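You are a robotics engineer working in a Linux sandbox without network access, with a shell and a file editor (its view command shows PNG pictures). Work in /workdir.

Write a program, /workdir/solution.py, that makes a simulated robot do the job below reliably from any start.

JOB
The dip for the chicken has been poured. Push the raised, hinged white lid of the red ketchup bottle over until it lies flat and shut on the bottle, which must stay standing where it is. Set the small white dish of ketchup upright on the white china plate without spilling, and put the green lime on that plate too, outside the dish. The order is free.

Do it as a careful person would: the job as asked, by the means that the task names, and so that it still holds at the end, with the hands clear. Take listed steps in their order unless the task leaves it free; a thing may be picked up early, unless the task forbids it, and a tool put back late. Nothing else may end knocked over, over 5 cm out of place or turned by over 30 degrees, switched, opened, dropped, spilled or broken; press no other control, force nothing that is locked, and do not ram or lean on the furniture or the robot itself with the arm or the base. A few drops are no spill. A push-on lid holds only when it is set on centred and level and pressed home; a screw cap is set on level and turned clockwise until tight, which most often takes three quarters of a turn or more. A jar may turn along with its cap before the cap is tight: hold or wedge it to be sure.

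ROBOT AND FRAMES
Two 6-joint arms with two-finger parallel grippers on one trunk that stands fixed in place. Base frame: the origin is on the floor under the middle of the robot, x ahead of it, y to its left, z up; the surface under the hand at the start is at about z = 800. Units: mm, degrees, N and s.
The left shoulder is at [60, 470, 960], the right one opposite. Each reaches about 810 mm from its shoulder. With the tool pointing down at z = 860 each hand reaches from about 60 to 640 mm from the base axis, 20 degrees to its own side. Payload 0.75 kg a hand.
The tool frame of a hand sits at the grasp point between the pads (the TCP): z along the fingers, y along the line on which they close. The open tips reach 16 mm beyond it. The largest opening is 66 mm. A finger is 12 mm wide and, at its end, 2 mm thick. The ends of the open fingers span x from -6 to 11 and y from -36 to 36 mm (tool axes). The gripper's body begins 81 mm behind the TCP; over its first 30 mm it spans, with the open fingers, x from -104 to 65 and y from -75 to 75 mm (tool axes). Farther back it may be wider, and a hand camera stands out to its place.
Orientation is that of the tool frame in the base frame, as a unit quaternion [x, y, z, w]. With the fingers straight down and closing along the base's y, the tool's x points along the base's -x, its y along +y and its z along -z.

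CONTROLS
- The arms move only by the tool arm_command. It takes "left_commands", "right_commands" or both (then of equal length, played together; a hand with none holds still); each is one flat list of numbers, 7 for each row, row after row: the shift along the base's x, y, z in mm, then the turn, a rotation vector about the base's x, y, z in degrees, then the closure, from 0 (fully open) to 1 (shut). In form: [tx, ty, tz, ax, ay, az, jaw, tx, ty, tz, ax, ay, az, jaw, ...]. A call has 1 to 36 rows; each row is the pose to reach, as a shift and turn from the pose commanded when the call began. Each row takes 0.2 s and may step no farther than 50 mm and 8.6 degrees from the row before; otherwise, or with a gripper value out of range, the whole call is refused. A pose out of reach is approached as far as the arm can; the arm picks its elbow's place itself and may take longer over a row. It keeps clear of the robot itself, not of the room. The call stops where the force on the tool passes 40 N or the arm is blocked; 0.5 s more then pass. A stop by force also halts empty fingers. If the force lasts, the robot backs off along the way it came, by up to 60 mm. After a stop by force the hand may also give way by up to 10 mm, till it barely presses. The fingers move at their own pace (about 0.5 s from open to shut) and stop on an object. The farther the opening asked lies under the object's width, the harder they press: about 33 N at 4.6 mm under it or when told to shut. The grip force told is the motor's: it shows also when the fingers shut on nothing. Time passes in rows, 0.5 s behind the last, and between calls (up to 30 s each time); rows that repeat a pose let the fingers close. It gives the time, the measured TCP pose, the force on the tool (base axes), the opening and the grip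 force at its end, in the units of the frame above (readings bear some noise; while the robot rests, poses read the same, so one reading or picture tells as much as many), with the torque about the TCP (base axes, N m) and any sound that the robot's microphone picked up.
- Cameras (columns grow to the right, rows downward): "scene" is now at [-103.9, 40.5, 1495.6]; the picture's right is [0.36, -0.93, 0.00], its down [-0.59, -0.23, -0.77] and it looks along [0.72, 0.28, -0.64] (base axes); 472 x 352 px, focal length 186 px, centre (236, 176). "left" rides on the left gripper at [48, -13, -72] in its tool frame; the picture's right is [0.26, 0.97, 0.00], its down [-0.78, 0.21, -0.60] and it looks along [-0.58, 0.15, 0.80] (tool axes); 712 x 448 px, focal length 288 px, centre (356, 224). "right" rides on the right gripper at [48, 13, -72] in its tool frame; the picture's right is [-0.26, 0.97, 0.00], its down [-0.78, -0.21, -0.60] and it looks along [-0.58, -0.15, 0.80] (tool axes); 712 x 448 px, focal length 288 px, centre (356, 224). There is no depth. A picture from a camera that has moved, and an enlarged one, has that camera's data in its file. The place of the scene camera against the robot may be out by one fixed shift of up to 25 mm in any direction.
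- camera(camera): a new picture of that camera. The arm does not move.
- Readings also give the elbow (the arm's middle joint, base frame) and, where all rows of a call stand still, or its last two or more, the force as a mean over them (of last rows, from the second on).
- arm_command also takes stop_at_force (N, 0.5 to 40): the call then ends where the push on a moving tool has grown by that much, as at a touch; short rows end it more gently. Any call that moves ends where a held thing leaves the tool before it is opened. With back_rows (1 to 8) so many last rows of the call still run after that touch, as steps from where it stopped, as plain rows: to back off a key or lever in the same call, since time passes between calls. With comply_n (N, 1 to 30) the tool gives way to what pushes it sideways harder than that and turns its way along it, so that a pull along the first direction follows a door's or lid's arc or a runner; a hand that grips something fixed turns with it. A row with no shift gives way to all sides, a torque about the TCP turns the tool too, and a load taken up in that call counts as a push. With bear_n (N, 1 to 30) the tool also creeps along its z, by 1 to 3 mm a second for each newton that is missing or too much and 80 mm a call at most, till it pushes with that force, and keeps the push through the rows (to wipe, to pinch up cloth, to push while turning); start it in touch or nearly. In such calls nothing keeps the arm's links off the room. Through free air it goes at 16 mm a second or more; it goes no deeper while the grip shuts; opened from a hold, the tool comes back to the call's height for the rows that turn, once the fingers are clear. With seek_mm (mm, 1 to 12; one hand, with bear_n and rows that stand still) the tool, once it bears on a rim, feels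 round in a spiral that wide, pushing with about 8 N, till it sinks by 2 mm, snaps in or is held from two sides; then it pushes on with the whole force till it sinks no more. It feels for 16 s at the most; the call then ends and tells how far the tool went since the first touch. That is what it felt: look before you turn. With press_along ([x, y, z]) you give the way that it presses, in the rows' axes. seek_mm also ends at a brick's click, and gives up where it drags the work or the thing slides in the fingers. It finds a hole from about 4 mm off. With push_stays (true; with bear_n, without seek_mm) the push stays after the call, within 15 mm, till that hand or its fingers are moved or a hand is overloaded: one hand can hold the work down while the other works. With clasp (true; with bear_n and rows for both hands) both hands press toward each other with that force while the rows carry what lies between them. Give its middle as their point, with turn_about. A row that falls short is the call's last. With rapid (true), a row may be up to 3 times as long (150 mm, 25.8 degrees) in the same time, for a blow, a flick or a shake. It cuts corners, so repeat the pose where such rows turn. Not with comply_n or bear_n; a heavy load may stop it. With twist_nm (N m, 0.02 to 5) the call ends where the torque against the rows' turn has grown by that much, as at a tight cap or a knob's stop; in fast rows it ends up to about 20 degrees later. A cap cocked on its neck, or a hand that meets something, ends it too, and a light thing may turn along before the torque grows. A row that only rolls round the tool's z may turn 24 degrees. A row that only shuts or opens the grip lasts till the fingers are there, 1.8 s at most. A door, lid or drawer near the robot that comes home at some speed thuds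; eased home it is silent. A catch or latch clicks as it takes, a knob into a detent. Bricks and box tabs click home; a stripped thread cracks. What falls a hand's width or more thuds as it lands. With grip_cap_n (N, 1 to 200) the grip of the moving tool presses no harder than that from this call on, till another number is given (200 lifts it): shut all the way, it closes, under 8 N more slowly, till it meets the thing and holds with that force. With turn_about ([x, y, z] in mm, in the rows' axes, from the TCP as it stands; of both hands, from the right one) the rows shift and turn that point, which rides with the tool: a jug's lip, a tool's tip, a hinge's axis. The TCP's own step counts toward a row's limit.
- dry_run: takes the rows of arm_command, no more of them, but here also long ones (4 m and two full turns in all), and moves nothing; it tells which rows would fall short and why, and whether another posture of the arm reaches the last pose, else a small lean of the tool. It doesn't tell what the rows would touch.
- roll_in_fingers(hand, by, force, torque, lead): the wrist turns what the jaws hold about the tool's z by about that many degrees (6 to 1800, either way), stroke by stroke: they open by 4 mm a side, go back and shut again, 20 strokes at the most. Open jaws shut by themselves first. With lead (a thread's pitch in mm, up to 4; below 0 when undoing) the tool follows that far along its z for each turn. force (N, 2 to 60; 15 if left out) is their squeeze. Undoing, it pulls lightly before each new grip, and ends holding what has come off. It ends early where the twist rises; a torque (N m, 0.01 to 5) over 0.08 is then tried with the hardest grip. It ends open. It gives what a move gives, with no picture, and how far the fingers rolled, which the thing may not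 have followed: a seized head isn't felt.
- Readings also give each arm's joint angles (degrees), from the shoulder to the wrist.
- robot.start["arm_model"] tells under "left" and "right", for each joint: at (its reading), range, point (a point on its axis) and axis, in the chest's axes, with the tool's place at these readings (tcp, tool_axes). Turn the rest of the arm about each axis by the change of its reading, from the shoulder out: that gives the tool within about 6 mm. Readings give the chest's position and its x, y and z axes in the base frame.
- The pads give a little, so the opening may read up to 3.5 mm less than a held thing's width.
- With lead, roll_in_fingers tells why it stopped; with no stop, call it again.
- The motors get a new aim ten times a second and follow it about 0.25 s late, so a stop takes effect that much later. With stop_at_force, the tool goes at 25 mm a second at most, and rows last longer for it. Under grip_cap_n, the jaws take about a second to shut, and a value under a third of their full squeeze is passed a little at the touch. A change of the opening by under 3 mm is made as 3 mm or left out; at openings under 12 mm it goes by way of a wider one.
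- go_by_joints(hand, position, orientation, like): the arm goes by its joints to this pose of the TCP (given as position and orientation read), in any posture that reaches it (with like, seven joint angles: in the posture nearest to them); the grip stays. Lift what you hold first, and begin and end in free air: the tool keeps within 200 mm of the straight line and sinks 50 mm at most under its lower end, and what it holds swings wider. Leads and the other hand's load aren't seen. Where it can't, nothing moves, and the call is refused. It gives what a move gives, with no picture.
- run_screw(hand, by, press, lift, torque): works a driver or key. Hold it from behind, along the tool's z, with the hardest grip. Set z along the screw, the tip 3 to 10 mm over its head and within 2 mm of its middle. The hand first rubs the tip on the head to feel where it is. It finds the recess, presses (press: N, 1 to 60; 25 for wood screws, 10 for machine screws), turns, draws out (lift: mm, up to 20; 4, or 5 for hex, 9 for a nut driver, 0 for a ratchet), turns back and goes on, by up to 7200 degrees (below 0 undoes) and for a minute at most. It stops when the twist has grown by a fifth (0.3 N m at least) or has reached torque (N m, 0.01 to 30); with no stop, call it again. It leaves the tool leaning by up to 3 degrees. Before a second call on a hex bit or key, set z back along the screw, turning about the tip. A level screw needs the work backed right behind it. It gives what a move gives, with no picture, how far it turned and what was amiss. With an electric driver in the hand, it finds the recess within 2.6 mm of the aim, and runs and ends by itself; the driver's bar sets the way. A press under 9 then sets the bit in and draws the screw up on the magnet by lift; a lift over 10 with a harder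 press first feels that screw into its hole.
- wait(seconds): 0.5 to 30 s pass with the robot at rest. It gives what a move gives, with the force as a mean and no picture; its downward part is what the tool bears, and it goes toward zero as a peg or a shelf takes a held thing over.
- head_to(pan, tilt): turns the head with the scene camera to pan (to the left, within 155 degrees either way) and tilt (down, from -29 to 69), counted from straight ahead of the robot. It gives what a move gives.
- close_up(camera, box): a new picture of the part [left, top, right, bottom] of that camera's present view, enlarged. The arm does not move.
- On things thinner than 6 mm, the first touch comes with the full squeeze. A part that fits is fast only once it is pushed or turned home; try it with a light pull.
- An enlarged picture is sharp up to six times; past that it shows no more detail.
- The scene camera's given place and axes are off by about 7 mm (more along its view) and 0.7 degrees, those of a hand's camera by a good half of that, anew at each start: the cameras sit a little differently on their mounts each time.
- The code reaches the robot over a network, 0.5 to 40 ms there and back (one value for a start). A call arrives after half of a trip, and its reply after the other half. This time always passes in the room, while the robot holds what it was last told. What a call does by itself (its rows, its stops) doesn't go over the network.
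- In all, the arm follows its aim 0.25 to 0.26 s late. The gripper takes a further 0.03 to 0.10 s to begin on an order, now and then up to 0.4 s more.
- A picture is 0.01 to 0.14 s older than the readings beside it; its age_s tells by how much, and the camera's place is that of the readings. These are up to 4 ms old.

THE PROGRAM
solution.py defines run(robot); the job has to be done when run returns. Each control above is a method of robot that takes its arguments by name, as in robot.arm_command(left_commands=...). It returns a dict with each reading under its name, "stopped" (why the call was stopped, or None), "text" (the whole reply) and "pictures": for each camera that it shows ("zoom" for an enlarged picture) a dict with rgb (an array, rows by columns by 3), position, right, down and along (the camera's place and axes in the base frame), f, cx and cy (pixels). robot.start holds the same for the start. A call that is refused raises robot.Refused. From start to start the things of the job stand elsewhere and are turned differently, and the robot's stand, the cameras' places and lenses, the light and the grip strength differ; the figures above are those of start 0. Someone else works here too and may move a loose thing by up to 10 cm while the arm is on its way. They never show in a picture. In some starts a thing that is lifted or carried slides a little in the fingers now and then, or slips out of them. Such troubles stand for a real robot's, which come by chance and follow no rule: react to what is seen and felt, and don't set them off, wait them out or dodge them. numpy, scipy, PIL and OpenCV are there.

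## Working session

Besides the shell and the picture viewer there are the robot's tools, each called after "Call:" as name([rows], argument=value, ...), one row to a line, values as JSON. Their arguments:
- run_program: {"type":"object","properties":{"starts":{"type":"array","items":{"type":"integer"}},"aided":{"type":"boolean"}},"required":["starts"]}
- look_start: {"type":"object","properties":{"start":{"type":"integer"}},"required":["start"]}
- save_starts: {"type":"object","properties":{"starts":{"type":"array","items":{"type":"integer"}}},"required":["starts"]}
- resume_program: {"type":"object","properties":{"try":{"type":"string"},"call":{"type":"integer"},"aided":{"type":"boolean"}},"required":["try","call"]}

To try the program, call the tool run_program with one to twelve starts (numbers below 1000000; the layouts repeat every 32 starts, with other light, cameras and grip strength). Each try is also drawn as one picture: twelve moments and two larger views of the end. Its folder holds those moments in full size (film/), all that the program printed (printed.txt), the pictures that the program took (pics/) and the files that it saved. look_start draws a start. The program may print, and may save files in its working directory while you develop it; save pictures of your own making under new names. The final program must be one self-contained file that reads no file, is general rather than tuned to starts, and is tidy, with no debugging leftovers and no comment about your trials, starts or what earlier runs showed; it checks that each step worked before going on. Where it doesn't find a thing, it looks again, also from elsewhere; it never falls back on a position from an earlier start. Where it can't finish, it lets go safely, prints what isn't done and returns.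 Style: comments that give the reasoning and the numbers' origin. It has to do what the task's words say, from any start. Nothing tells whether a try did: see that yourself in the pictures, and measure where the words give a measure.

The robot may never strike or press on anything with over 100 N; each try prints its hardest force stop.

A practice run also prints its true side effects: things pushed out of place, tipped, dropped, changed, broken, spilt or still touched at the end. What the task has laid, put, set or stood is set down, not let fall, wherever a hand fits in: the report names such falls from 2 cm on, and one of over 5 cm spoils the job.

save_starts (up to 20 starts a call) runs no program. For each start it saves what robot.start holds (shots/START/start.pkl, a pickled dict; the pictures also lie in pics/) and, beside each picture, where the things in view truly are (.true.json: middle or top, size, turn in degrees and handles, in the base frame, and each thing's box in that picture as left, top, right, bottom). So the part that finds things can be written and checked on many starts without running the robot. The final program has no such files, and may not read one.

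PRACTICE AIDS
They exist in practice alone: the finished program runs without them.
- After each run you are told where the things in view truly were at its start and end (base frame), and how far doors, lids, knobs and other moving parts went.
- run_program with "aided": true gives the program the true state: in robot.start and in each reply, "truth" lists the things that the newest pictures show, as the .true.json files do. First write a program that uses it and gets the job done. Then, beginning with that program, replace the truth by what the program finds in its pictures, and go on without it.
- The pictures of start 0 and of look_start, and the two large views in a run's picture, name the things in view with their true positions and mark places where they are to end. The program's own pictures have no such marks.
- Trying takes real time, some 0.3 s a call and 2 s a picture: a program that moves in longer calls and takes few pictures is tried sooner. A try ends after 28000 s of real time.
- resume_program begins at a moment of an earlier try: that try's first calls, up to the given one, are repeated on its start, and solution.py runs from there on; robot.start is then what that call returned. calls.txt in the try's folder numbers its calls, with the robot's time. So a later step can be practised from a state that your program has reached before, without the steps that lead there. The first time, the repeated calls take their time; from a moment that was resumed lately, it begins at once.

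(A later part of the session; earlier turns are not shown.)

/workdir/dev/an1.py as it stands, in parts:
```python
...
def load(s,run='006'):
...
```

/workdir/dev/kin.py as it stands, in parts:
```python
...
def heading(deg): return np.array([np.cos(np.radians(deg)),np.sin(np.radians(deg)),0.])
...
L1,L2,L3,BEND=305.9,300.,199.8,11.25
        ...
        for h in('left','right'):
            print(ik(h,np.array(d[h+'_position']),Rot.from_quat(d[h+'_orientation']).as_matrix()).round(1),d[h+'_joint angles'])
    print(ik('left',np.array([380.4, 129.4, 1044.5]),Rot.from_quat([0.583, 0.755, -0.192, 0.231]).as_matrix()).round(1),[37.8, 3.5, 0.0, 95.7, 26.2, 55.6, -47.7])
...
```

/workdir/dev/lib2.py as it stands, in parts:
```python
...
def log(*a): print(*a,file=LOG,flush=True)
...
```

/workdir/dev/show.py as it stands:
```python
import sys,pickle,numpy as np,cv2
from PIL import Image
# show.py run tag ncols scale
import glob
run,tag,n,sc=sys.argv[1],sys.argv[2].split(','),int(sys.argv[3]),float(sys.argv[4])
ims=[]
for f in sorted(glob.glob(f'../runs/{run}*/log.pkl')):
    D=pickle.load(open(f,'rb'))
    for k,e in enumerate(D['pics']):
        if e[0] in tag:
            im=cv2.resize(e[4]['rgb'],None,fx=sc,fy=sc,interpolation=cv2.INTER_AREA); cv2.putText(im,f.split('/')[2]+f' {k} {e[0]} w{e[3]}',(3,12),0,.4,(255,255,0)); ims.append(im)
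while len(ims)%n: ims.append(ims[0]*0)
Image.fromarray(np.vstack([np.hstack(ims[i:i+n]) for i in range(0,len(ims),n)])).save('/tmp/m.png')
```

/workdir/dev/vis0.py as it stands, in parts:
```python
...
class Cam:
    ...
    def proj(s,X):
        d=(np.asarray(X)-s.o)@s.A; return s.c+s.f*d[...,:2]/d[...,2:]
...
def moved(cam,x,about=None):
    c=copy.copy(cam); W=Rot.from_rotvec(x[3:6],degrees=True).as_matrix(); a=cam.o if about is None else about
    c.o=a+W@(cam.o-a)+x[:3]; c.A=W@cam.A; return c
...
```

View /tmp/m.png

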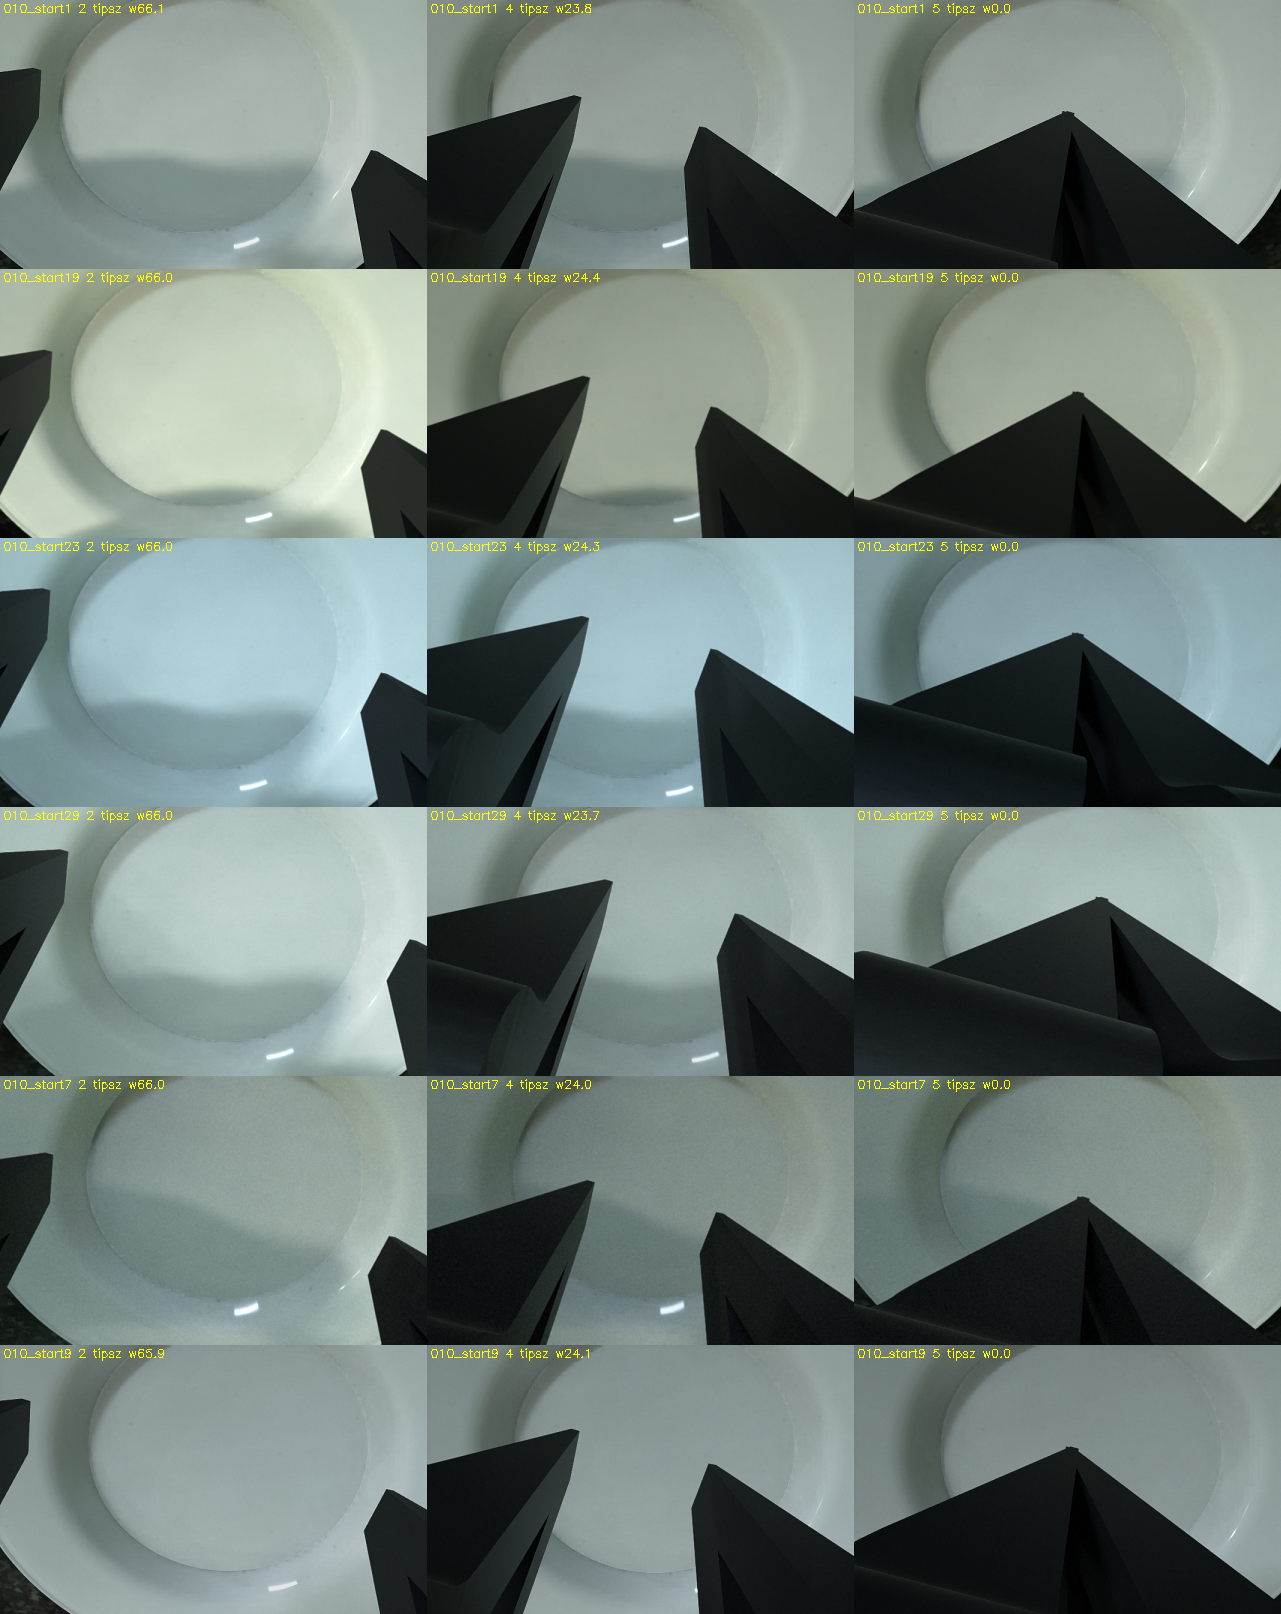

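```bash
cd /workdir/dev; cat > tip1.py <<'E'
from vis0 import *
import glob
from scipy import ndimage as ni
def corners(pic):
    g=cv2.GaussianBlur(pic['rgb'].astype(np.float32).max(2),(0,0),1)
    hi=np.percentile(g,70); white=g>.6*hi
    lab,n=ni.label(white); big=lab==np.bincount(lab.ravel())[1:].argmax()+1
    dark=g<.55*hi
    lab,n=ni.label(dark); sz=np.bincount(lab.ravel()); sz[0]=0
    out=[]
    for k in np.argsort(sz)[-2:]:
        v,u=np.nonzero(lab==k); out.append(np.column_stack([u,v]).astype(float))
    out.sort(key=lambda P:P[:,0].mean())
    res=[]
    for P,angs in zip(out,((-35,17),(-115,-172))):
        P=P[P[:,1]<P[:,1].min()+120]
        for a in angs:
            s=P@heading(a)[:2]; res.append(P[s>s.max()-.7].mean(0))
    return np.array(res)
if __name__=='__main__':
  obs=[]
  for f in sorted(glob.glob('../runs/010*/log.pkl')):
    D=pickle.load(open(f,'rb')); o=[]
    for tag,p,R,w,pic in D['pics']:
        if tag=='tipsz' and w>5:
            c=Cam(pic); c.o=R.T@(c.o-p); c.A=R.T@c.A
            o.append((c,w,corners(pic)))
    obs.append(o)
  def model(w,g): return np.array([[g[0],-w/2-g[2],16],[g[1],-w/2-g[2],16],[g[0],w/2+g[2],16],[g[1],w/2+g[2],16]])
  for n in (3,6):
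    def res(x):
        r=[]
        for k,o in enumerate(obs):
            d=np.zeros(6); d[:n]=x[3+n*k:3+n*k+n]
            for c,w,uv in o: r.append((moved(c,d).proj(model(w,x))-uv).ravel())
        return np.concatenate(r+[x[3:]*.02,[(x[0]+x[1])*10]])
    s=least_squares(res,np.r_[6,-6,0,np.zeros(n*6)]); print(s.x[:3]); print(s.x[3:].reshape(6,n)); print(s.fun[:96].reshape(12,8).round(1))
E
python tip1.py
cat > an6.py <<'E'
from vis0 import *
import glob
rows=[]
for k,f in enumerate(sorted(glob.glob('../runs/010*/log.pkl'))):
    D=pickle.load(open(f,'rb'))
    for q,lag,way,dq,learn in D['data']: rows.append(np.r_[k,q,lag,way,dq])
A=np.array(rows); k=A[:,0].astype(int); q=A[:,1:7]; lag=A[:,7:13]; way=A[:,13:19]; dq=A[:,19:25]
up,fore,tool=np.sin(np.radians([q[:,1]+BEND,q[:,1]+q[:,2],q[:,1]+q[:,2]+q[:,4]]))
for j in range(6):
  for lo,hi in ((1.5,999),(0,1.5)):
    m=(way[:,j]!=0)&(abs(dq[:,j])>=lo)&(abs(dq[:,j])<hi)
    w=-way[:,j]
    if j==1: X=np.column_stack([up,fore,tool,w,w*up,w*fore])
    elif j==2: X=np.column_stack([fore,tool,w,w*fore,w*up,up])
    elif j==4: X=np.column_stack([tool,w])
    else: X=np.column_stack([w*0+1,w])
    c=np.linalg.lstsq(X[m],lag[m,j],rcond=None)[0]; r=lag[:,j]-X@c
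    print(j,lo,m.sum(),c,'rms',r[m].std().round(2),'per start sag',np.array([r[m&(k==i)].mean() for i in range(6)]),'band',np.array([(r*w)[m&(k==i)].mean() for i in range(6)]))
E
python an6.py 2>/dev/null
```

```text
[ 5.12 -5.12  0.11]
[[ 0.83  1.15 -2.54]
 [ 2.02 -0.5  -1.13]
 [-3.23 -0.26 -3.53]
 [-6.68 -4.01 -0.74]
 [ 0.47 -1.44  1.25]
 [-5.18  1.72  3.28]]
[[ -0.6   0.5  -1.4   0.6  -0.3  -2.7  -1.3  -0.2]
 [  0.4   2.    1.4  -3.    1.1   0.9   0.8   1.7]
 [  0.    0.1  -1.7   1.6  -0.    0.3  -2.3   1.8]
 [  0.7   0.6   1.6  -6.    1.5  -0.1   0.1   1.8]
 [  0.2   1.9  -1.7   3.2   0.4   0.1  -1.    2.2]
 [  1.2  -0.9   1.3  -4.8   0.5  -2.4  -1.1   0.8]
 [ -2.8   4.8  -4.1   6.6  -1.2   0.5  -2.5   2.5]
 [  2.8  -0.3   5.8 -12.1   1.3  -2.3   0.9  -0.2]
 [  1.8   2.    0.4   5.5   2.9   0.1   0.1   2.7]
 [ -2.8   0.1  -0.2 -10.8  -0.8  -0.8  -1.5   1. ]
 [ -0.4  -0.7  -1.1   2.   -0.7  -2.6  -2.   -0.2]
 [  0.5   0.6   0.5  -1.    2.    0.    1.1   2. ]]
[ 5.07 -5.07  0.1 ]
[[ -1.17   3.12  -3.9    0.99   1.32   0.35]
 [  0.01   1.2   -2.6    0.73   1.4    0.56]
 [ -2.91   0.19  -3.37   0.23  -0.21   0.06]
 [-14.26  -0.5   -4.93   1.91   4.95   0.5 ]
 [ -2.4   -5.19   1.03  -1.84   1.52  -1.01]
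 [ -4.24   3.86   3.46   1.14  -0.57   0.44]]
[[  0.1   0.2  -0.7  -0.1  -0.2  -2.3  -0.2   1. ]
 [ -0.5   1.6   1.   -3.4  -0.1   0.8   0.5   2.1]
 [  0.2   1.   -1.2   2.2   0.1  -0.6  -0.7   1.7]
 [ -0.3   0.6   1.4  -5.8   0.3  -0.8   0.2   1.7]
 [  0.2   2.2  -1.5   2.4   0.5   0.7  -0.7   2.1]
 [  0.9  -0.6   1.3  -5.4   0.2  -1.9  -1.1   0.4]
 [ -0.6   3.   -3.    5.6  -1.6   0.2  -0.    5.6]
 [  1.2  -1.5   4.9 -11.6  -1.2  -3.    0.4   1.7]
 [  1.6   1.   -2.1   5.8   1.3  -0.   -1.6   2.4]
 [ -0.2   0.1   0.6 -10.    1.   -0.6  -0.7   1.4]
 [ -0.1  -0.4   0.3   0.6   0.   -1.4  -0.8   0.4]
 [ -1.    0.8   0.2  -2.1   0.7   0.6   0.6   1.6]]
0 1.5 35 [0.01 0.18] rms 0.13 per start sag [-0.    0.01 -0.03  0.04 -0.11  0.1 ] band [-0.01  0.09 -0.08  0.04 -0.05  0.04]
0 0 52 [-0.01  0.2 ] rms 0.14 per start sag [-0.04  0.03 -0.06  0.06  0.    0.01] band [-0.    0.05  0.01 -0.03  0.03 -0.05]
1 1.5 64 [ 1.05  0.75  0.31 -0.05  0.47  0.89] rms 0.18 per start sag [ 0.04 -0.14  0.13 -0.03  0.06 -0.08] band [-0.06 -0.04  0.03  0.    0.13 -0.08]
1 0 57 [1.2  0.68 0.31 0.   0.25 0.99] rms 0.15 per start sag [ 0.04 -0.06  0.05 -0.02  0.01 -0.  ] band [-0.01  0.   -0.04 -0.07  0.08  0.02]
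2 1.5 76 [ 0.33  0.08 -0.04  0.61 -0.26  0.12] rms 0.26 per start sag [-0.11  0.14 -0.1   0.    0.    0.08] band [-0.03  0.11  0.01  0.01 -0.14  0.06]
2 0 40 [ 0.35  0.09  1.22 -0.99  0.23 -0.04] rms 0.18 per start sag [-0.05  0.03 -0.08 -0.    0.05  0.  ] band [-0.01  0.03  0.04 -0.   -0.1   0.06]
3 1.5 17 [0.02 0.25] rms 0.22 per start sag [-0.08  0.05 -0.19  0.17  0.1  -0.03] band [-0.13  0.03 -0.07  0.04 -0.06  0.19]
3 0 17 [0.01 0.1 ] rms 0.21 per start sag [ 0.12  0.03  0.11 -0.12  0.1  -0.08] band [ 0.07 -0.14 -0.05 -0.06  0.19  0.07]
4 1.5 75 [0.17 0.21] rms 0.27 per start sag [ 0.12 -0.11 -0.07 -0.02  0.07  0.07] band [ 0.15 -0.08 -0.08 -0.01 -0.02  0.04]
4 0 25 [0.41 0.18] rms 0.22 per start sag [ 0.16  0.04  0.01  0.   -0.07  0.18] band [-0.2   0.16  0.03 -0.   -0.1   0.1 ]
5 1.5 40 [-0.1   0.29] rms 0.25 per start sag [-0.07 -0.08  0.06 -0.01 -0.08  0.16] band [ 0.03  0.06 -0.08 -0.05 -0.05  0.1 ]
5 0 19 [0.03 0.32] rms 0.29 per start sag [ 0.07 -0.06  0.03  0.14  0.15 -0.31] band [ 0.03 -0.15 -0.03  0.02 -0.18  0.19]
```

```bash
cd /workdir/dev; cat > tip2.py <<'E'
from vis0 import *
import glob
from scipy import ndimage as ni
ANG=((-75,-50,-25,0,10),(-80,-105,-130,-152,-168))
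NS=[np.array([heading(a)[:2] for a in A]) for A in ANG]
def supports(pic):
    g=cv2.GaussianBlur(pic['rgb'].astype(np.float32).max(2),(0,0),1)
    hi=np.percentile(g,70)
    dark=g<.58*hi
    lab,n=ni.label(dark); sz=np.bincount(lab.ravel()); sz[0]=0
    out=[]
    for k in np.argsort(sz)[-2:]:
        v,u=np.nonzero(lab==k); out.append(np.column_stack([u,v]).astype(float))
    out.sort(key=lambda P:P[:,0].mean())
    return np.array([(P[P[:,1]<P[:,1].min()+120]@n.T).max(0)+.4 for P,n in zip(out,NS)])
def model(c,w,g):
    return np.array([(c.proj(np.array([[x,s*(w/2+y),16] for x in (g[0],-g[0]) for y in (g[1],g[2])]))@n.T).max(0) for s,n in zip((-1,1),NS)])
if __name__=='__main__':
  obs=[]
  for f in sorted(glob.glob('../runs/010*/log.pkl')):
    D=pickle.load(open(f,'rb')); o=[]
    for tag,p,R,w,pic in D['pics']:
        if tag=='tipsz' and w>5:
            c=Cam(pic); c.o=R.T@(c.o-p); c.A=R.T@c.A
            o.append((c,w,supports(pic)))
    obs.append(o)
  for n in (3,6):
    def res(x):
        r=[]
        for k,o in enumerate(obs):
            d=np.zeros(6); d[:n]=x[3+n*k:3+n*k+n]
            for c,w,uv in o: r.append((model(moved(c,d),w,x)-uv).ravel())
        return np.concatenate(r+[x[3:]*.02])
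    s=least_squares(res,np.r_[5,0,1.5,np.zeros(n*6)]); print(s.x[:3]); print(s.x[3:].reshape(6,n)); print(s.fun[:120].reshape(12,10).round(1)) if n==3 else print(s.fun[:120].std())
    if n==3: G=s.x[:3]
  for o in obs:
    print([least_squares(lambda x:(model(moved(c,np.r_[x,0,0,0]),w,G)-uv).ravel(),np.zeros(3)).x for c,w,uv in o])
E
python tip2.py; python show.py 010 lime,dish,plate_hi 5 .5
```

```text
[  5.22   0.43 147.07]
[[  1.3    0.95  -3.78]
 [  2.58  -0.68  -2.46]
 [  0.67  -3.14 -13.04]
 [ -6.12  -4.36  -2.32]
 [  0.93  -1.67  -0.06]
 [ -4.7    1.58   2.2 ]]
[[ -0.5   0.5   0.3  -0.3  -1.3   2.5   3.5   2.8   1.2   1.1]
 [ -1.6  -1.   -0.8  -0.6  -1.   -0.4  -1.3  -2.5  -3.7  -3.9]
 [ -0.4   0.8   0.8   0.4  -1.4  -0.3   0.9   1.    0.5   2. ]
 [ -0.3   0.1  -0.3  -0.7  -1.7   0.3  -0.1  -1.4  -2.8  -2.3]
 [-16.1 -18.4 -17.4 -13.2  -5.5   2.3   6.6   9.2   9.4   8.4]
 [  3.   11.9  17.6  19.9  19.5   3.6   1.4  -1.4  -4.2  -5.8]
 [ -5.3  -3.3  -1.8  -0.2  -1.4  -0.1   1.1   1.7   1.1   2.3]
 [  0.7   1.8   2.1   2.    1.1   2.9   1.9  -0.1  -2.4  -3.1]
 [ -1.1   1.    2.3   3.    1.8   0.6  -0.1  -0.9  -1.9  -0.8]
 [ -0.1  -1.1  -2.7  -3.8  -4.6   1.4   1.2   0.3  -1.   -1. ]
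 [ -0.4   0.8   0.6  -0.   -0.7   2.    2.8   2.2   0.9   1.8]
 [ -1.3  -0.7  -1.1  -1.5  -1.8   0.1  -1.   -2.7  -3.9  -3.8]]
[ 5.44 25.43  0.37]
[[  5.59   3.63  -1.73   1.37  -2.59   0.38]
 [  3.92   0.88  -1.89   0.71  -0.71   0.41]
 [-25.31  35.2  -18.91  18.54  14.1    3.57]
 [-14.51  -0.64  -6.56   2.06   5.51   0.21]
 [ -2.05  -5.57  -0.    -1.97   1.69  -0.99]
 [ -6.84   3.17   1.05   0.89   1.59   0.18]]
2.7744320413807784
[array([ 1.37,  0.8 , -3.52]), array([ 2.21,  0.87, -5.8 ])]
[array([ 2.48, -0.73, -2.22]), array([ 3.46, -0.84, -4.08])]
[array([ -0.54,  -4.64, -12.73]), array([-1.85, -0.66, -6.16])]
[array([-6.52, -4.5 , -2.04]), array([-5.62, -4.27, -2.89])]
[array([ 0.85, -1.43,  0.1 ]), array([ 2.12, -2.22, -2.18])]
[array([-4.7 ,  1.48,  2.49]), array([-3.73,  1.43,  0.09])]
```

View /tmp/m.png

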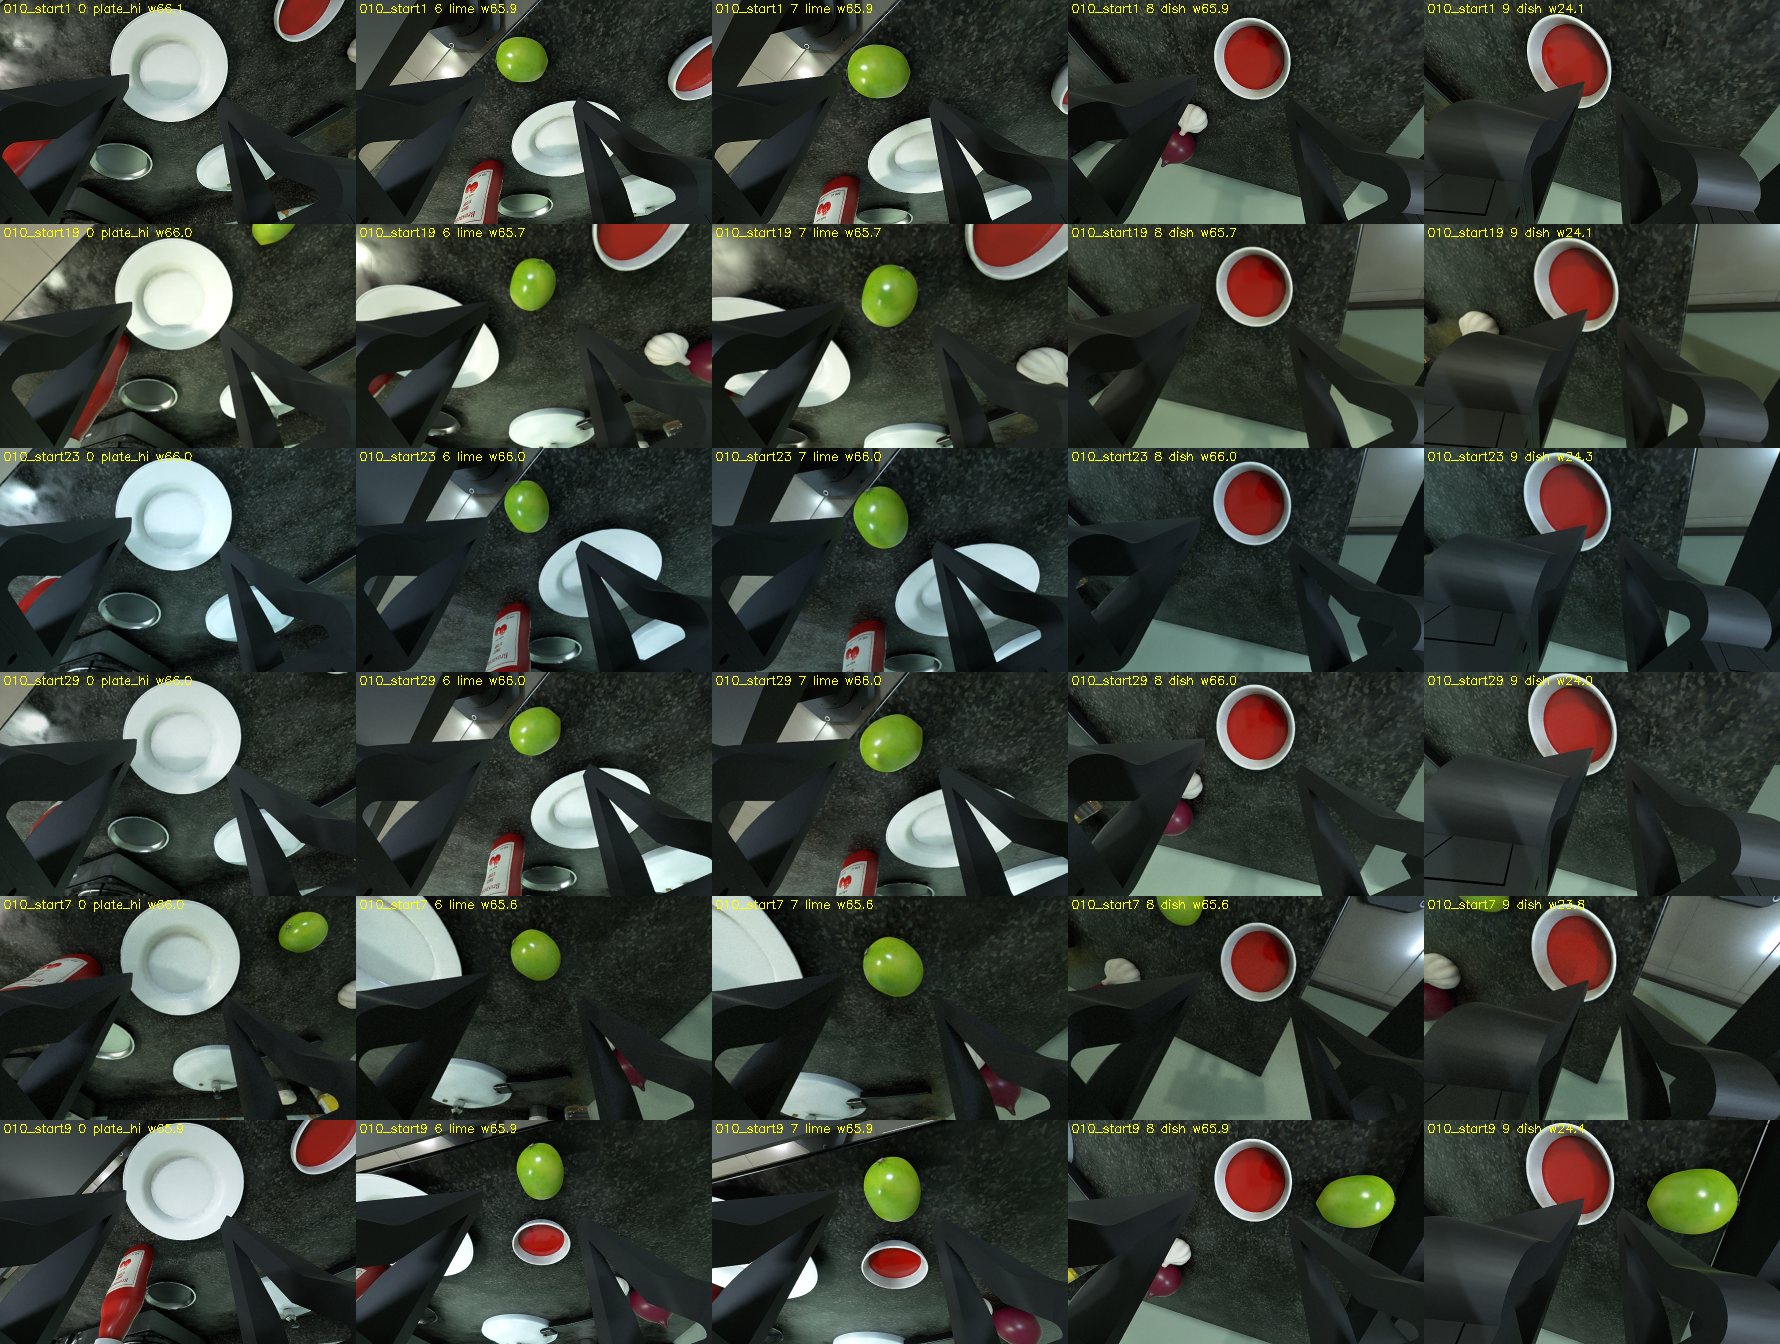

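```bash
cd /workdir/dev; sed -i 's/ANG=.*/ANG=((-60,-40,-20,0,10),(-100,-120,-140,-155,-168))/; s/dark=g<.58\*hi/dark=g<.45*hi/; s/for y in (g\[1\],g\[2\])/for y in (g[1],)/; s/max(0)+.4/max(0)+.7/' tip2.py; python tip2.py
```

```text
[  5.07   0.08 111.27]
[[ 0.7   1.11 -2.6 ]
 [ 1.92 -0.47 -1.24]
 [-3.14 -0.31 -3.7 ]
 [-6.57 -4.15 -1.24]
 [ 0.35 -1.46  1.07]
 [-5.26  1.75  3.31]]
[[-0.4 -0.1 -0.3 -0.5 -1.4  2.4  2.   1.3  0.7  0.9]
 [-1.2 -0.3  0.1  0.5  0.4 -0.4 -1.  -1.6 -2.3 -2.3]
 [ 0.2  0.2  0.1 -0.1 -1.5 -0.2  0.3  0.3  0.9  1.4]
 [ 0.   0.4  0.4  0.2 -0.2 -0.2 -0.6 -1.  -1.4 -0.6]
 [-2.4 -1.2 -0.3  0.6 -0.2 -1.2 -0.7 -0.4 -0.1  0.8]
 [ 0.4  1.1  1.1  1.   0.5  1.8  1.5  0.8 -0.2  0.3]
 [-5.2 -3.5 -1.9 -0.2 -1.1  0.3  0.7  0.8  1.2  1.8]
 [ 1.1  2.4  3.   3.1  2.9  1.9  1.4  0.4 -1.  -1.3]
 [-0.6  0.7  1.9  2.7  1.4 -0.3 -1.3 -2.2 -1.8 -1.4]
 [-0.8 -1.2 -1.6 -1.9 -2.7  1.9  1.9  1.5  0.7  0.9]
 [-0.2  0.  -0.2 -0.4 -1.7  1.9  1.9  1.5  0.9  1.1]
 [-0.9 -0.1  0.3  0.5  0.1 -0.7 -1.1 -1.6 -2.3 -2.2]]
[   4.99    0.06 -309.69]
[[  4.76   3.7   -0.72   1.32  -2.61   0.42]
 [  3.     1.14  -0.98   0.73  -0.65   0.48]
 [ -4.41  -0.01  -4.3    0.18   0.76  -0.06]
 [-12.01  -1.    -4.45   1.82   3.59   0.06]
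 [ -1.77  -5.18   1.38  -1.9    1.02  -0.93]
 [ -2.08   3.95   4.67   1.19  -2.2    0.43]]
0.8562803009793281
[array([ 0.8 ,  0.97, -2.52]), array([ 1.01,  1.15, -3.34])]
[array([ 1.9 , -0.53, -1.17]), array([ 2.18, -0.47, -1.71])]
[array([-3.41, -0.29, -3.63]), array([-3.17, -0.25, -3.3 ])]
[array([-7.  , -4.28, -1.07]), array([-6.75, -3.83, -0.37])]
[array([ 0.29, -1.23,  1.05]), array([ 0.7 , -1.76,  0.56])]
[array([-5.19,  1.62,  3.4 ]), array([-4.97,  1.78,  2.62])]
```

```bash
cd /workdir/dev; python show.py 010 cap 4 .66
```

```text
(no output)
```

View /tmp/m.png

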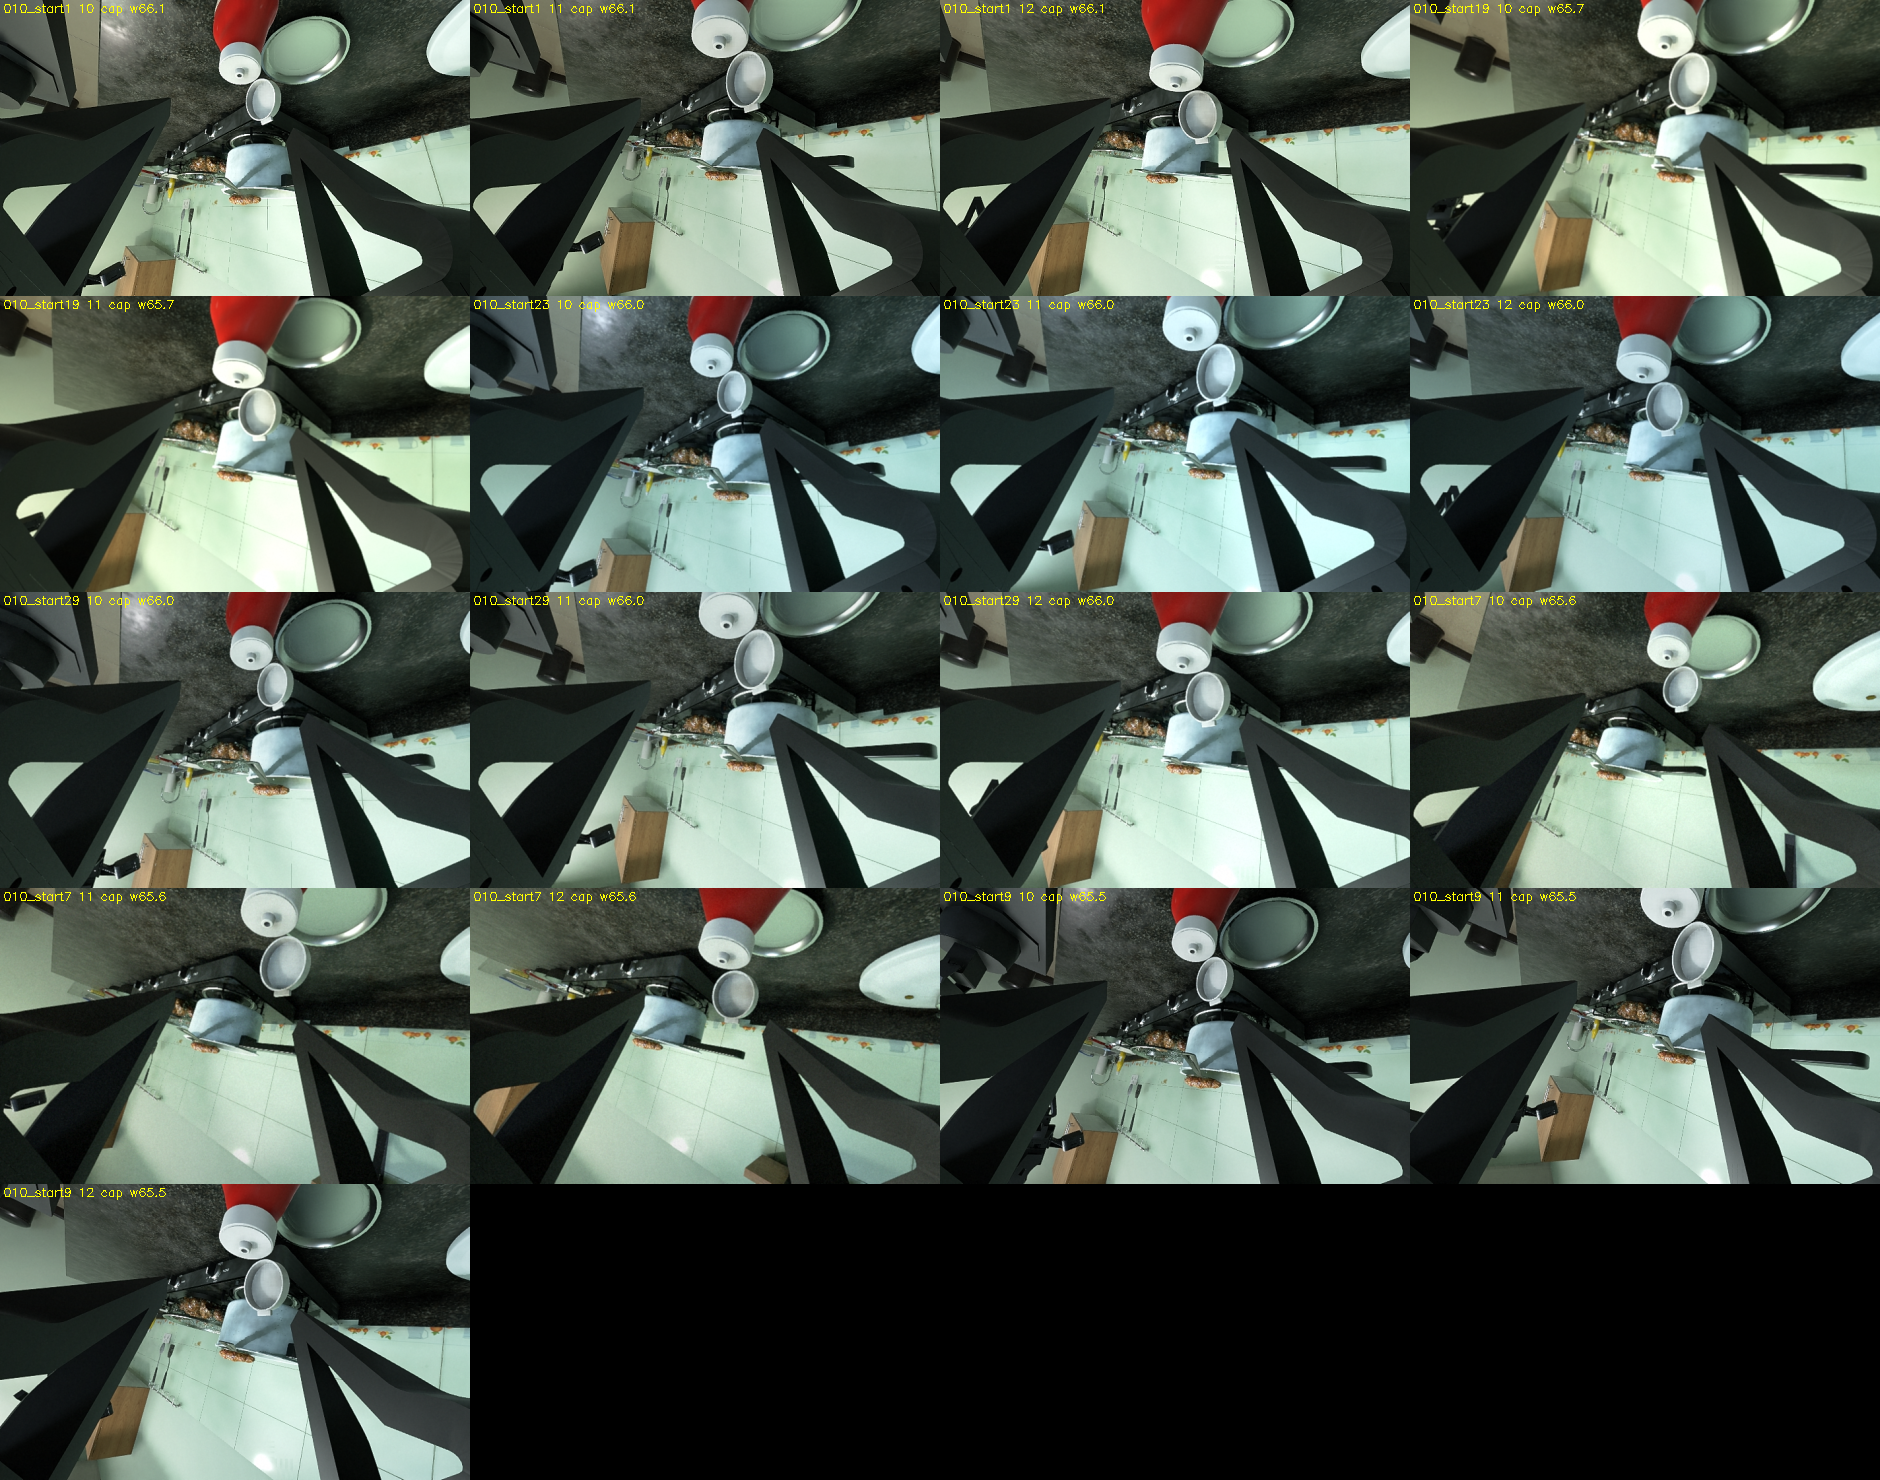

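```bash
cd /workdir/dev; cat > see.py <<'E'
import cv2
from scipy import ndimage
from scipy.optimize import least_squares

COUNTER = 800.0

class View:
    """A picture with the pinhole camera that took it."""

    def __init__(self, picture):
        self.origin = np.array(picture["position"], float)
        axes = np.column_stack([picture["right"], picture["down"], picture["along"]])
        self.axes = Rot.from_matrix(axes).as_matrix()
        self.f = float(picture["f"])
        self.centre = np.array([picture["cx"], picture["cy"]], float) - 0.5
        rgb = cv2.GaussianBlur(picture["rgb"].astype(np.float32), (0, 0), 0.7)
        r, g, b = np.moveaxis(rgb, 2, 0)
        top, low = rgb.max(2), rgb.min(2)
        self.free = np.ones(r.shape, np.float32)
        self.shade = {"white": low, "red": r - g, "green": g - b}
        self.colour = {
            "white": np.clip((low - 50) / 90, 0, 1) * (low > 0.55 * top),
            "red": (r > 50) & (g < 0.45 * r) & (b < g + 0.12 * r),
            "green": (g > 45) & (b < 0.55 * g) & (r < 1.02 * g) & (r > 0.3 * g),
        }

    def pixel(self, points):
        d = (np.asarray(points) - self.origin) @ self.axes
        return self.centre + self.f * d[..., :2] / np.maximum(d[..., 2:], 1.0)

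    def sample(self, image, pixels):
        uv = np.clip(pixels, -9, 9999).astype(np.float32)
        return cv2.remap(image.astype(np.float32), uv[..., 0], uv[..., 1], cv2.INTER_LINEAR)

    def hide(self, points):
        hull = cv2.convexHull(self.pixel(points).astype(np.int32))
        cv2.fillConvexPoly(self.free, hull, 0)
        cv2.polylines(self.free, [hull], True, 0, 9)

LOOKS = {
    "plate": [("white", 20, 62, 85, 1), ("white", 24, 105, 120, -1)],
    "dish": [("red", 18, 0, 22, 0.6), ("white", 28, 34, 43, 0.5), ("red", 18, 46, 62, -2)],
    "lime": [("green", 23, 0, 18, 1), ("green", 23, 38, 50, -1)],
    "bottle": [("red", 135, 0, 18, 0.3), ("red", 162, 0, 9, 0.3), ("white", 188, 0, 14, 0.4)],
}
CELL = 3.0

def spot(view, thing, near, span, base=COUNTER):
    steps = np.arange(-span - 120, span + 120.1, CELL)
    x, y = np.meshgrid(near[0] + steps, near[1] + steps, indexing="ij")
    score = np.zeros(x.shape)
    shown = np.hypot(x - near[0], y - near[1]) <= span
    for colour, height, inner, outer, weight in LOOKS[thing]:
        pixels = view.pixel(np.dstack([x, y, np.full(x.shape, base + height)]))
        free = view.sample(view.free, pixels)
        line = np.arange(-(outer // CELL), outer // CELL + 1) * CELL
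        radius = np.hypot(*np.meshgrid(line, line))
        ring = ((radius >= inner) & (radius <= outer)).astype(np.float32)
        ring /= ring.sum()
        seen = cv2.filter2D(free, -1, ring)
        hits = cv2.filter2D(free * view.sample(view.colour[colour], pixels), -1, ring)
        score += weight * hits / np.maximum(seen, 0.6 if weight > 0 else 0.2)
    score = cv2.GaussianBlur(score, (0, 0), 1.5) * shown
    best = np.unravel_index(score.argmax(), score.shape)
    return np.array([x[best], y[best], base]), score[best], score

def circle(radius, height, count=120):
    a = np.linspace(0, 2 * np.pi, count, endpoint=False)
    return np.column_stack([radius * np.cos(a), radius * np.sin(a), np.full(count, float(height))])

def turned(profile):
    return np.concatenate([circle(r, h) for r, h in profile])

AROUND = circle(1, 0, 72)[:, :2]

def outline(view, points):
    return (view.pixel(points) @ AROUND.T).argmax(0)

def within(view, points, body):
    return ((view.pixel(points) @ AROUND.T) < (view.pixel(body) @ AROUND.T).max(0)).all(1)

def edge_offsets(view, shade, pixels, normals, reach):
    t = np.arange(-reach - 1, reach + 1.01, 0.5)
    line = pixels[:, None] + normals[:, None] * t[:, None]
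    side = (normals[:, ::-1] * [1, -1])[:, None]
    value = sum(view.sample(view.shade[shade], line + k * side) for k in (-1, 0, 1)) / 3
    free = view.sample(view.free, line) > 0.99
    drop = (value[:, :-4] - value[:, 4:]) * (free[:, :-4] & free[:, 4:])
    k = np.clip(drop.argmax(1), 1, drop.shape[1] - 2)
    a, b, c = (drop[np.arange(len(k)), k + j] for j in (-1, 0, 1))
    return t[k + 2] + np.clip(0.25 * (a - c) / np.minimum(a - 2 * b + c, -1e-6), -0.5, 0.5), b

def fit(view, model, start, spread, reaches=(16, 10, 6, 3, 2)):
    """model(x) -> list of (shade, points, hidden_by, only_within)"""
    x = np.array(start, float)
    for reach in reaches:
        picks, wanted, normals, count = [], [], [], 0
        for shade, points, keep in model(x):
            index = outline(view, points)
            pixels = view.pixel(points[index])
            usable = (view.sample(view.free, pixels[None])[0] > 0.99) & keep(points[index])
            offset, strength = edge_offsets(view, shade, pixels, AROUND, reach)
            good = usable & (strength > 14)
            picks.append(index[good])
            normals.append(AROUND[good])
            wanted.append((pixels * AROUND).sum(1)[good] + offset[good])
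            count += usable.sum()
        normals, wanted = np.concatenate(normals), np.concatenate(wanted)

        def misses(x):
            points = np.concatenate([part[1][i] for part, i in zip(model(x), picks)])
            return (view.pixel(points) * normals).sum(1) - wanted

        scale = reach / 5
        def cost(x):
            m = misses(x)
            return np.r_[np.sign(m) * scale * np.sqrt(np.log1p((m / scale) ** 2)), (x - start) / spread]
        x = least_squares(cost, x, max_nfev=12, xtol=1e-4, ftol=1e-4).x
    m=misses(x)
    return x, (abs(m) < 1.0).sum(), count, m

def tipped(x):
    return Rot.from_rotvec([x[3], x[4], 0], degrees=True).as_matrix()
everywhere = lambda points: np.ones(len(points), bool)
PLATE = turned([(95, 24), (95, 22.5)])
DISH = turned([(42.5, 29.3), (41.7, 30), (40.3, 22), (36.5, 14), (30, 6)])
def plate_model(view):
    return lambda x: [("white", x[:3] + PLATE @ tipped(x).T, everywhere)]
def dish_model(view, g=(35,18,39.7,29.7)):
    def model(x):
        g_=x[5:] if len(x)>5 else g
        body, sauce, mouth = (x[:3] + shape @ tipped(x).T for shape in (DISH, circle(g_[0], g_[1]), circle(g[2], g[3])))
        return [("white", body, everywhere), ("red", sauce, lambda p: within(view, p, mouth))]
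    return model
def finger(side, width):
    return np.array([[x, side * (width / 2 + y), z] for z, half, thick in ((16, 5, 1.5), (-45, 26, 40)) for x in (-half, half) for y in (0, thick)])
E
cat > t.py <<'E'
exec(open('kin.py').read().split("if __name__")[0]); exec(open('see.py').read())
import pickle,glob,json,time
from PIL import Image
np.set_printoptions(precision=1,suppress=True,linewidth=200)
def loadpic(f):
    p=json.load(open(f[:-4]+'.json')); p={k:np.array(v) for k,v in p.items()}; p['rgb']=np.array(Image.open(f).convert('RGB')); return p
MOUNT={1:[.8,1,-2.5],19:[1.9,-.5,-1.2],23:[-3.3,-.3,-3.6],29:[-6.9,-4.2,-1],7:[.3,-1.3,1],9:[-5.2,1.6,3.3]}
def hview(e,mount,W=np.eye(3)):
    tag,p,R,w,pic=e; v=View(pic); v.origin=p+W@(v.origin+R@mount-p); v.axes=W@v.axes; v.rgb=pic['rgb'].copy()
    for s in(-1,1): v.hide(p+finger(s,w)@(W@R).T)
    return v
def draw(v,model,x,col=(0,255,255)):
    im=v.rgb
    for sh,P,keep in model(x):
        Q=P[outline(v,P)]
        for u in v.pixel(Q[keep(Q)]):
            u=np.round(u).astype(int)
            if 0<=u[0]<im.shape[1] and 0<=u[1]<im.shape[0]: im[u[1],u[0]]=col
    e=cv2.Canny((v.free*255).astype(np.uint8),50,100)>0; im[e]=(255,255,0)
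    return im
def sheet(ims,n,sc=1,f='/tmp/m.png'):
    ims=[cv2.resize(i,None,fx=sc,fy=sc,interpolation=cv2.INTER_AREA if sc<1 else cv2.INTER_NEAREST) for i in ims]
    while len(ims)%n: ims.append(ims[0]*0)
    Image.fromarray(np.vstack([np.hstack(ims[i:i+n]) for i in range(0,len(ims),n)])).save(f)
E
cat > t1.py <<'E'
from t import *
names={'plate':'serving plate','dish':'dip dish','lime':'lime','bottle':'tomato ketchup bottle flip lid'}
for s in range(32):
    v=View(loadpic(f'../shots/{s}/pics/000_scene.png'))
    T=json.load(open(f'../shots/{s}/pics/000_scene.true.json')); T=T if isinstance(T,list) else [x for x in T.values() if isinstance(x,list)][0]
    T={t['name']:t for t in T}; out=''
    for k,n in names.items():
        p,sc,S=spot(v,k,[350,180],450)
        tp=np.array(T[n]['centre'][:2]) if k!='bottle' else np.array(T[n]['pivot'][:2])-[20,0]
        b=np.unravel_index(S.argmax(),S.shape); S2=S.copy(); cv2.circle(S2,(int(b[1]),int(b[0])),25,0,-1)
        out+=f'{k} {(p[:2]-tp).astype(int)} {sc:.2f}/{S2.max():.2f} '.ljust(30)
    print(s,out)
E
time python t1.py
```

```text
0 plate [ 5 -2] 0.95/0.64       dish [2 3] 0.82/0.50          lime [1 3] 0.92/0.00          bottle [-7 -8] 0.94/0.68      
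1 plate [10 -4] 0.99/0.53       dish [ 4 -6] 0.85/0.50        lime [ 6 -5] 0.98/0.00        bottle [-5 -4] 0.93/0.68      
2 plate [13  7] 0.99/0.56       dish [15  7] 0.93/0.50        lime [14 11] 0.94/0.00        bottle [-8  1] 0.94/0.71      
3 plate [2 4] 0.97/0.50         dish [-1  2] 0.86/0.50        lime [0 5] 0.86/0.00          bottle [-11  -4] 0.95/0.66    
4 plate [-2  4] 0.98/0.46       dish [-4  5] 0.90/0.50        lime [-5  5] 0.96/0.00        bottle [-14   1] 0.96/0.68    
5 plate [2 7] 0.98/0.47         dish [-4  8] 0.91/0.50        lime [-1  8] 0.85/0.00        bottle [-13  -2] 0.97/0.78    
6 plate [ 8 18] 0.96/0.45       dish [ 1 17] 0.93/0.50        lime [ 1 14] 0.93/0.00        bottle [-4 12] 0.96/0.70      
7 plate [14 -3] 0.95/0.52       dish [ 8 -3] 0.79/0.50        lime [ 9 -2] 0.96/0.00        bottle [ 5 -6] 0.96/0.66      
8 plate [-5 -7] 0.98/0.49       dish [-8 -1] 0.84/0.50        lime [-6 -3] 0.94/0.00        bottle [-17 -10] 0.93/0.71    
9 plate [-3 -2] 0.98/0.49       dish [-5  3] 0.90/0.50        lime [-6  3] 0.95/0.00        bottle [-15 -12] 0.94/0.75    
10 plate [46 20] 0.86/0.50       dish [35 29] 0.88/0.50        lime [27 21] 0.95/0.00        bottle [28  5] 0.97/0.76      
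11 plate [ 7 -2] 0.96/0.49       dish [ 5 -9] 0.87/0.54        lime [ 9 -7] 0.94/0.00        bottle [-11   0] 0.94/0.67    
12 plate [13  4] 0.93/0.46       dish [11 10] 0.79/0.50        lime [7 8] 0.96/0.00          bottle [-2  1] 0.91/0.62      
13 plate [8 9] 0.99/0.55         dish [5 8] 0.88/0.50          lime [7 5] 0.97/0.00          bottle [-3 -2] 0.95/0.71      
14 plate [ 11 -10] 0.99/0.55     dish [  8 -10] 0.90/0.50      lime [ 7 -8] 0.96/0.00        bottle [ -5 -15] 0.94/0.71    
15 plate [-7  1] 0.98/0.48       dish [-6 -1] 0.82/0.50        lime [-4  2] 0.93/0.00        bottle [-19  -2] 0.93/0.64    
16 plate [  6 -14] 0.97/0.58     dish [-1 -9] 0.90/0.50        lime [  0 -13] 0.90/0.00      bottle [ -6 -15] 0.93/0.79    
17 plate [38 -4] 0.94/0.35       dish [38  4] 0.92/0.50        lime [29  2] 0.95/0.00        bottle [ 23 -10] 0.97/0.68    
18 plate [-1  2] 0.98/0.47       dish [-2  3] 0.87/0.50        lime [-4  2] 0.96/0.00        bottle [-16  -4] 0.96/0.65    
19 plate [23  3] 0.95/0.39       dish [24  7] 0.91/0.50        lime [21  5] 0.86/0.00        bottle [ 8 -2] 0.96/0.73      
20 plate [9 4] 0.96/0.50         dish [8 8] 0.85/0.50          lime [5 6] 0.99/0.00          bottle [-9  1] 0.92/0.71      
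21 plate [18  3] 0.91/0.51       dish [22  8] 0.80/0.50        lime [17 10] 0.96/0.00        bottle [ 3 -3] 0.90/0.68      
22 plate [14 19] 0.96/0.47       dish [ 9 21] 0.86/0.50        lime [ 9 18] 0.90/0.00        bottle [-1 16] 0.94/0.66      
23 plate [7 5] 0.94/0.53         dish [7 7] 0.77/0.54          lime [9 3] 0.88/0.00          bottle [-11  -1] 0.91/0.68    
24 plate [-4  7] 0.97/0.51       dish [-1 12] 0.80/0.50        lime [-3 17] 0.95/0.00        bottle [-15   1] 0.92/0.64    
25 plate [10 19] 0.96/0.53       dish [ 6 24] 0.82/0.50        lime [ 4 24] 0.87/0.00        bottle [-2 10] 0.95/0.62      
26 plate [11  7] 0.94/0.56       dish [ 9 17] 0.85/0.50        lime [ 6 13] 0.93/0.00        bottle [-4 -2] 0.95/0.69      
27 plate [16 13] 0.93/0.48       dish [15 16] 0.76/0.50        lime [11 13] 0.96/0.00        bottle [2 4] 0.95/0.60        
28 plate [19 14] 0.95/0.49       dish [ 8 16] 0.89/0.50        lime [ 9 12] 0.91/0.00        bottle [7 8] 0.96/0.68        
29 plate [  1 -12] 0.96/0.52     dish [-1 -7] 0.95/0.50        lime [ -4 -11] 0.96/0.00      bottle [-11 -18] 0.96/0.72    
30 plate [ 18 -10] 0.96/0.51     dish [ 9 -4] 0.90/0.50        lime [ 9 -9] 0.98/0.00        bottle [  6 -16] 0.95/0.80    
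31 plate [11 -3] 0.97/0.47       dish [6 0] 0.87/0.50          lime [ 5 -2] 0.92/0.00        bottle [ -4 -12] 0.97/0.63    
real	0m10.240s
user	0m8.054s
sys	0m1.538s
```

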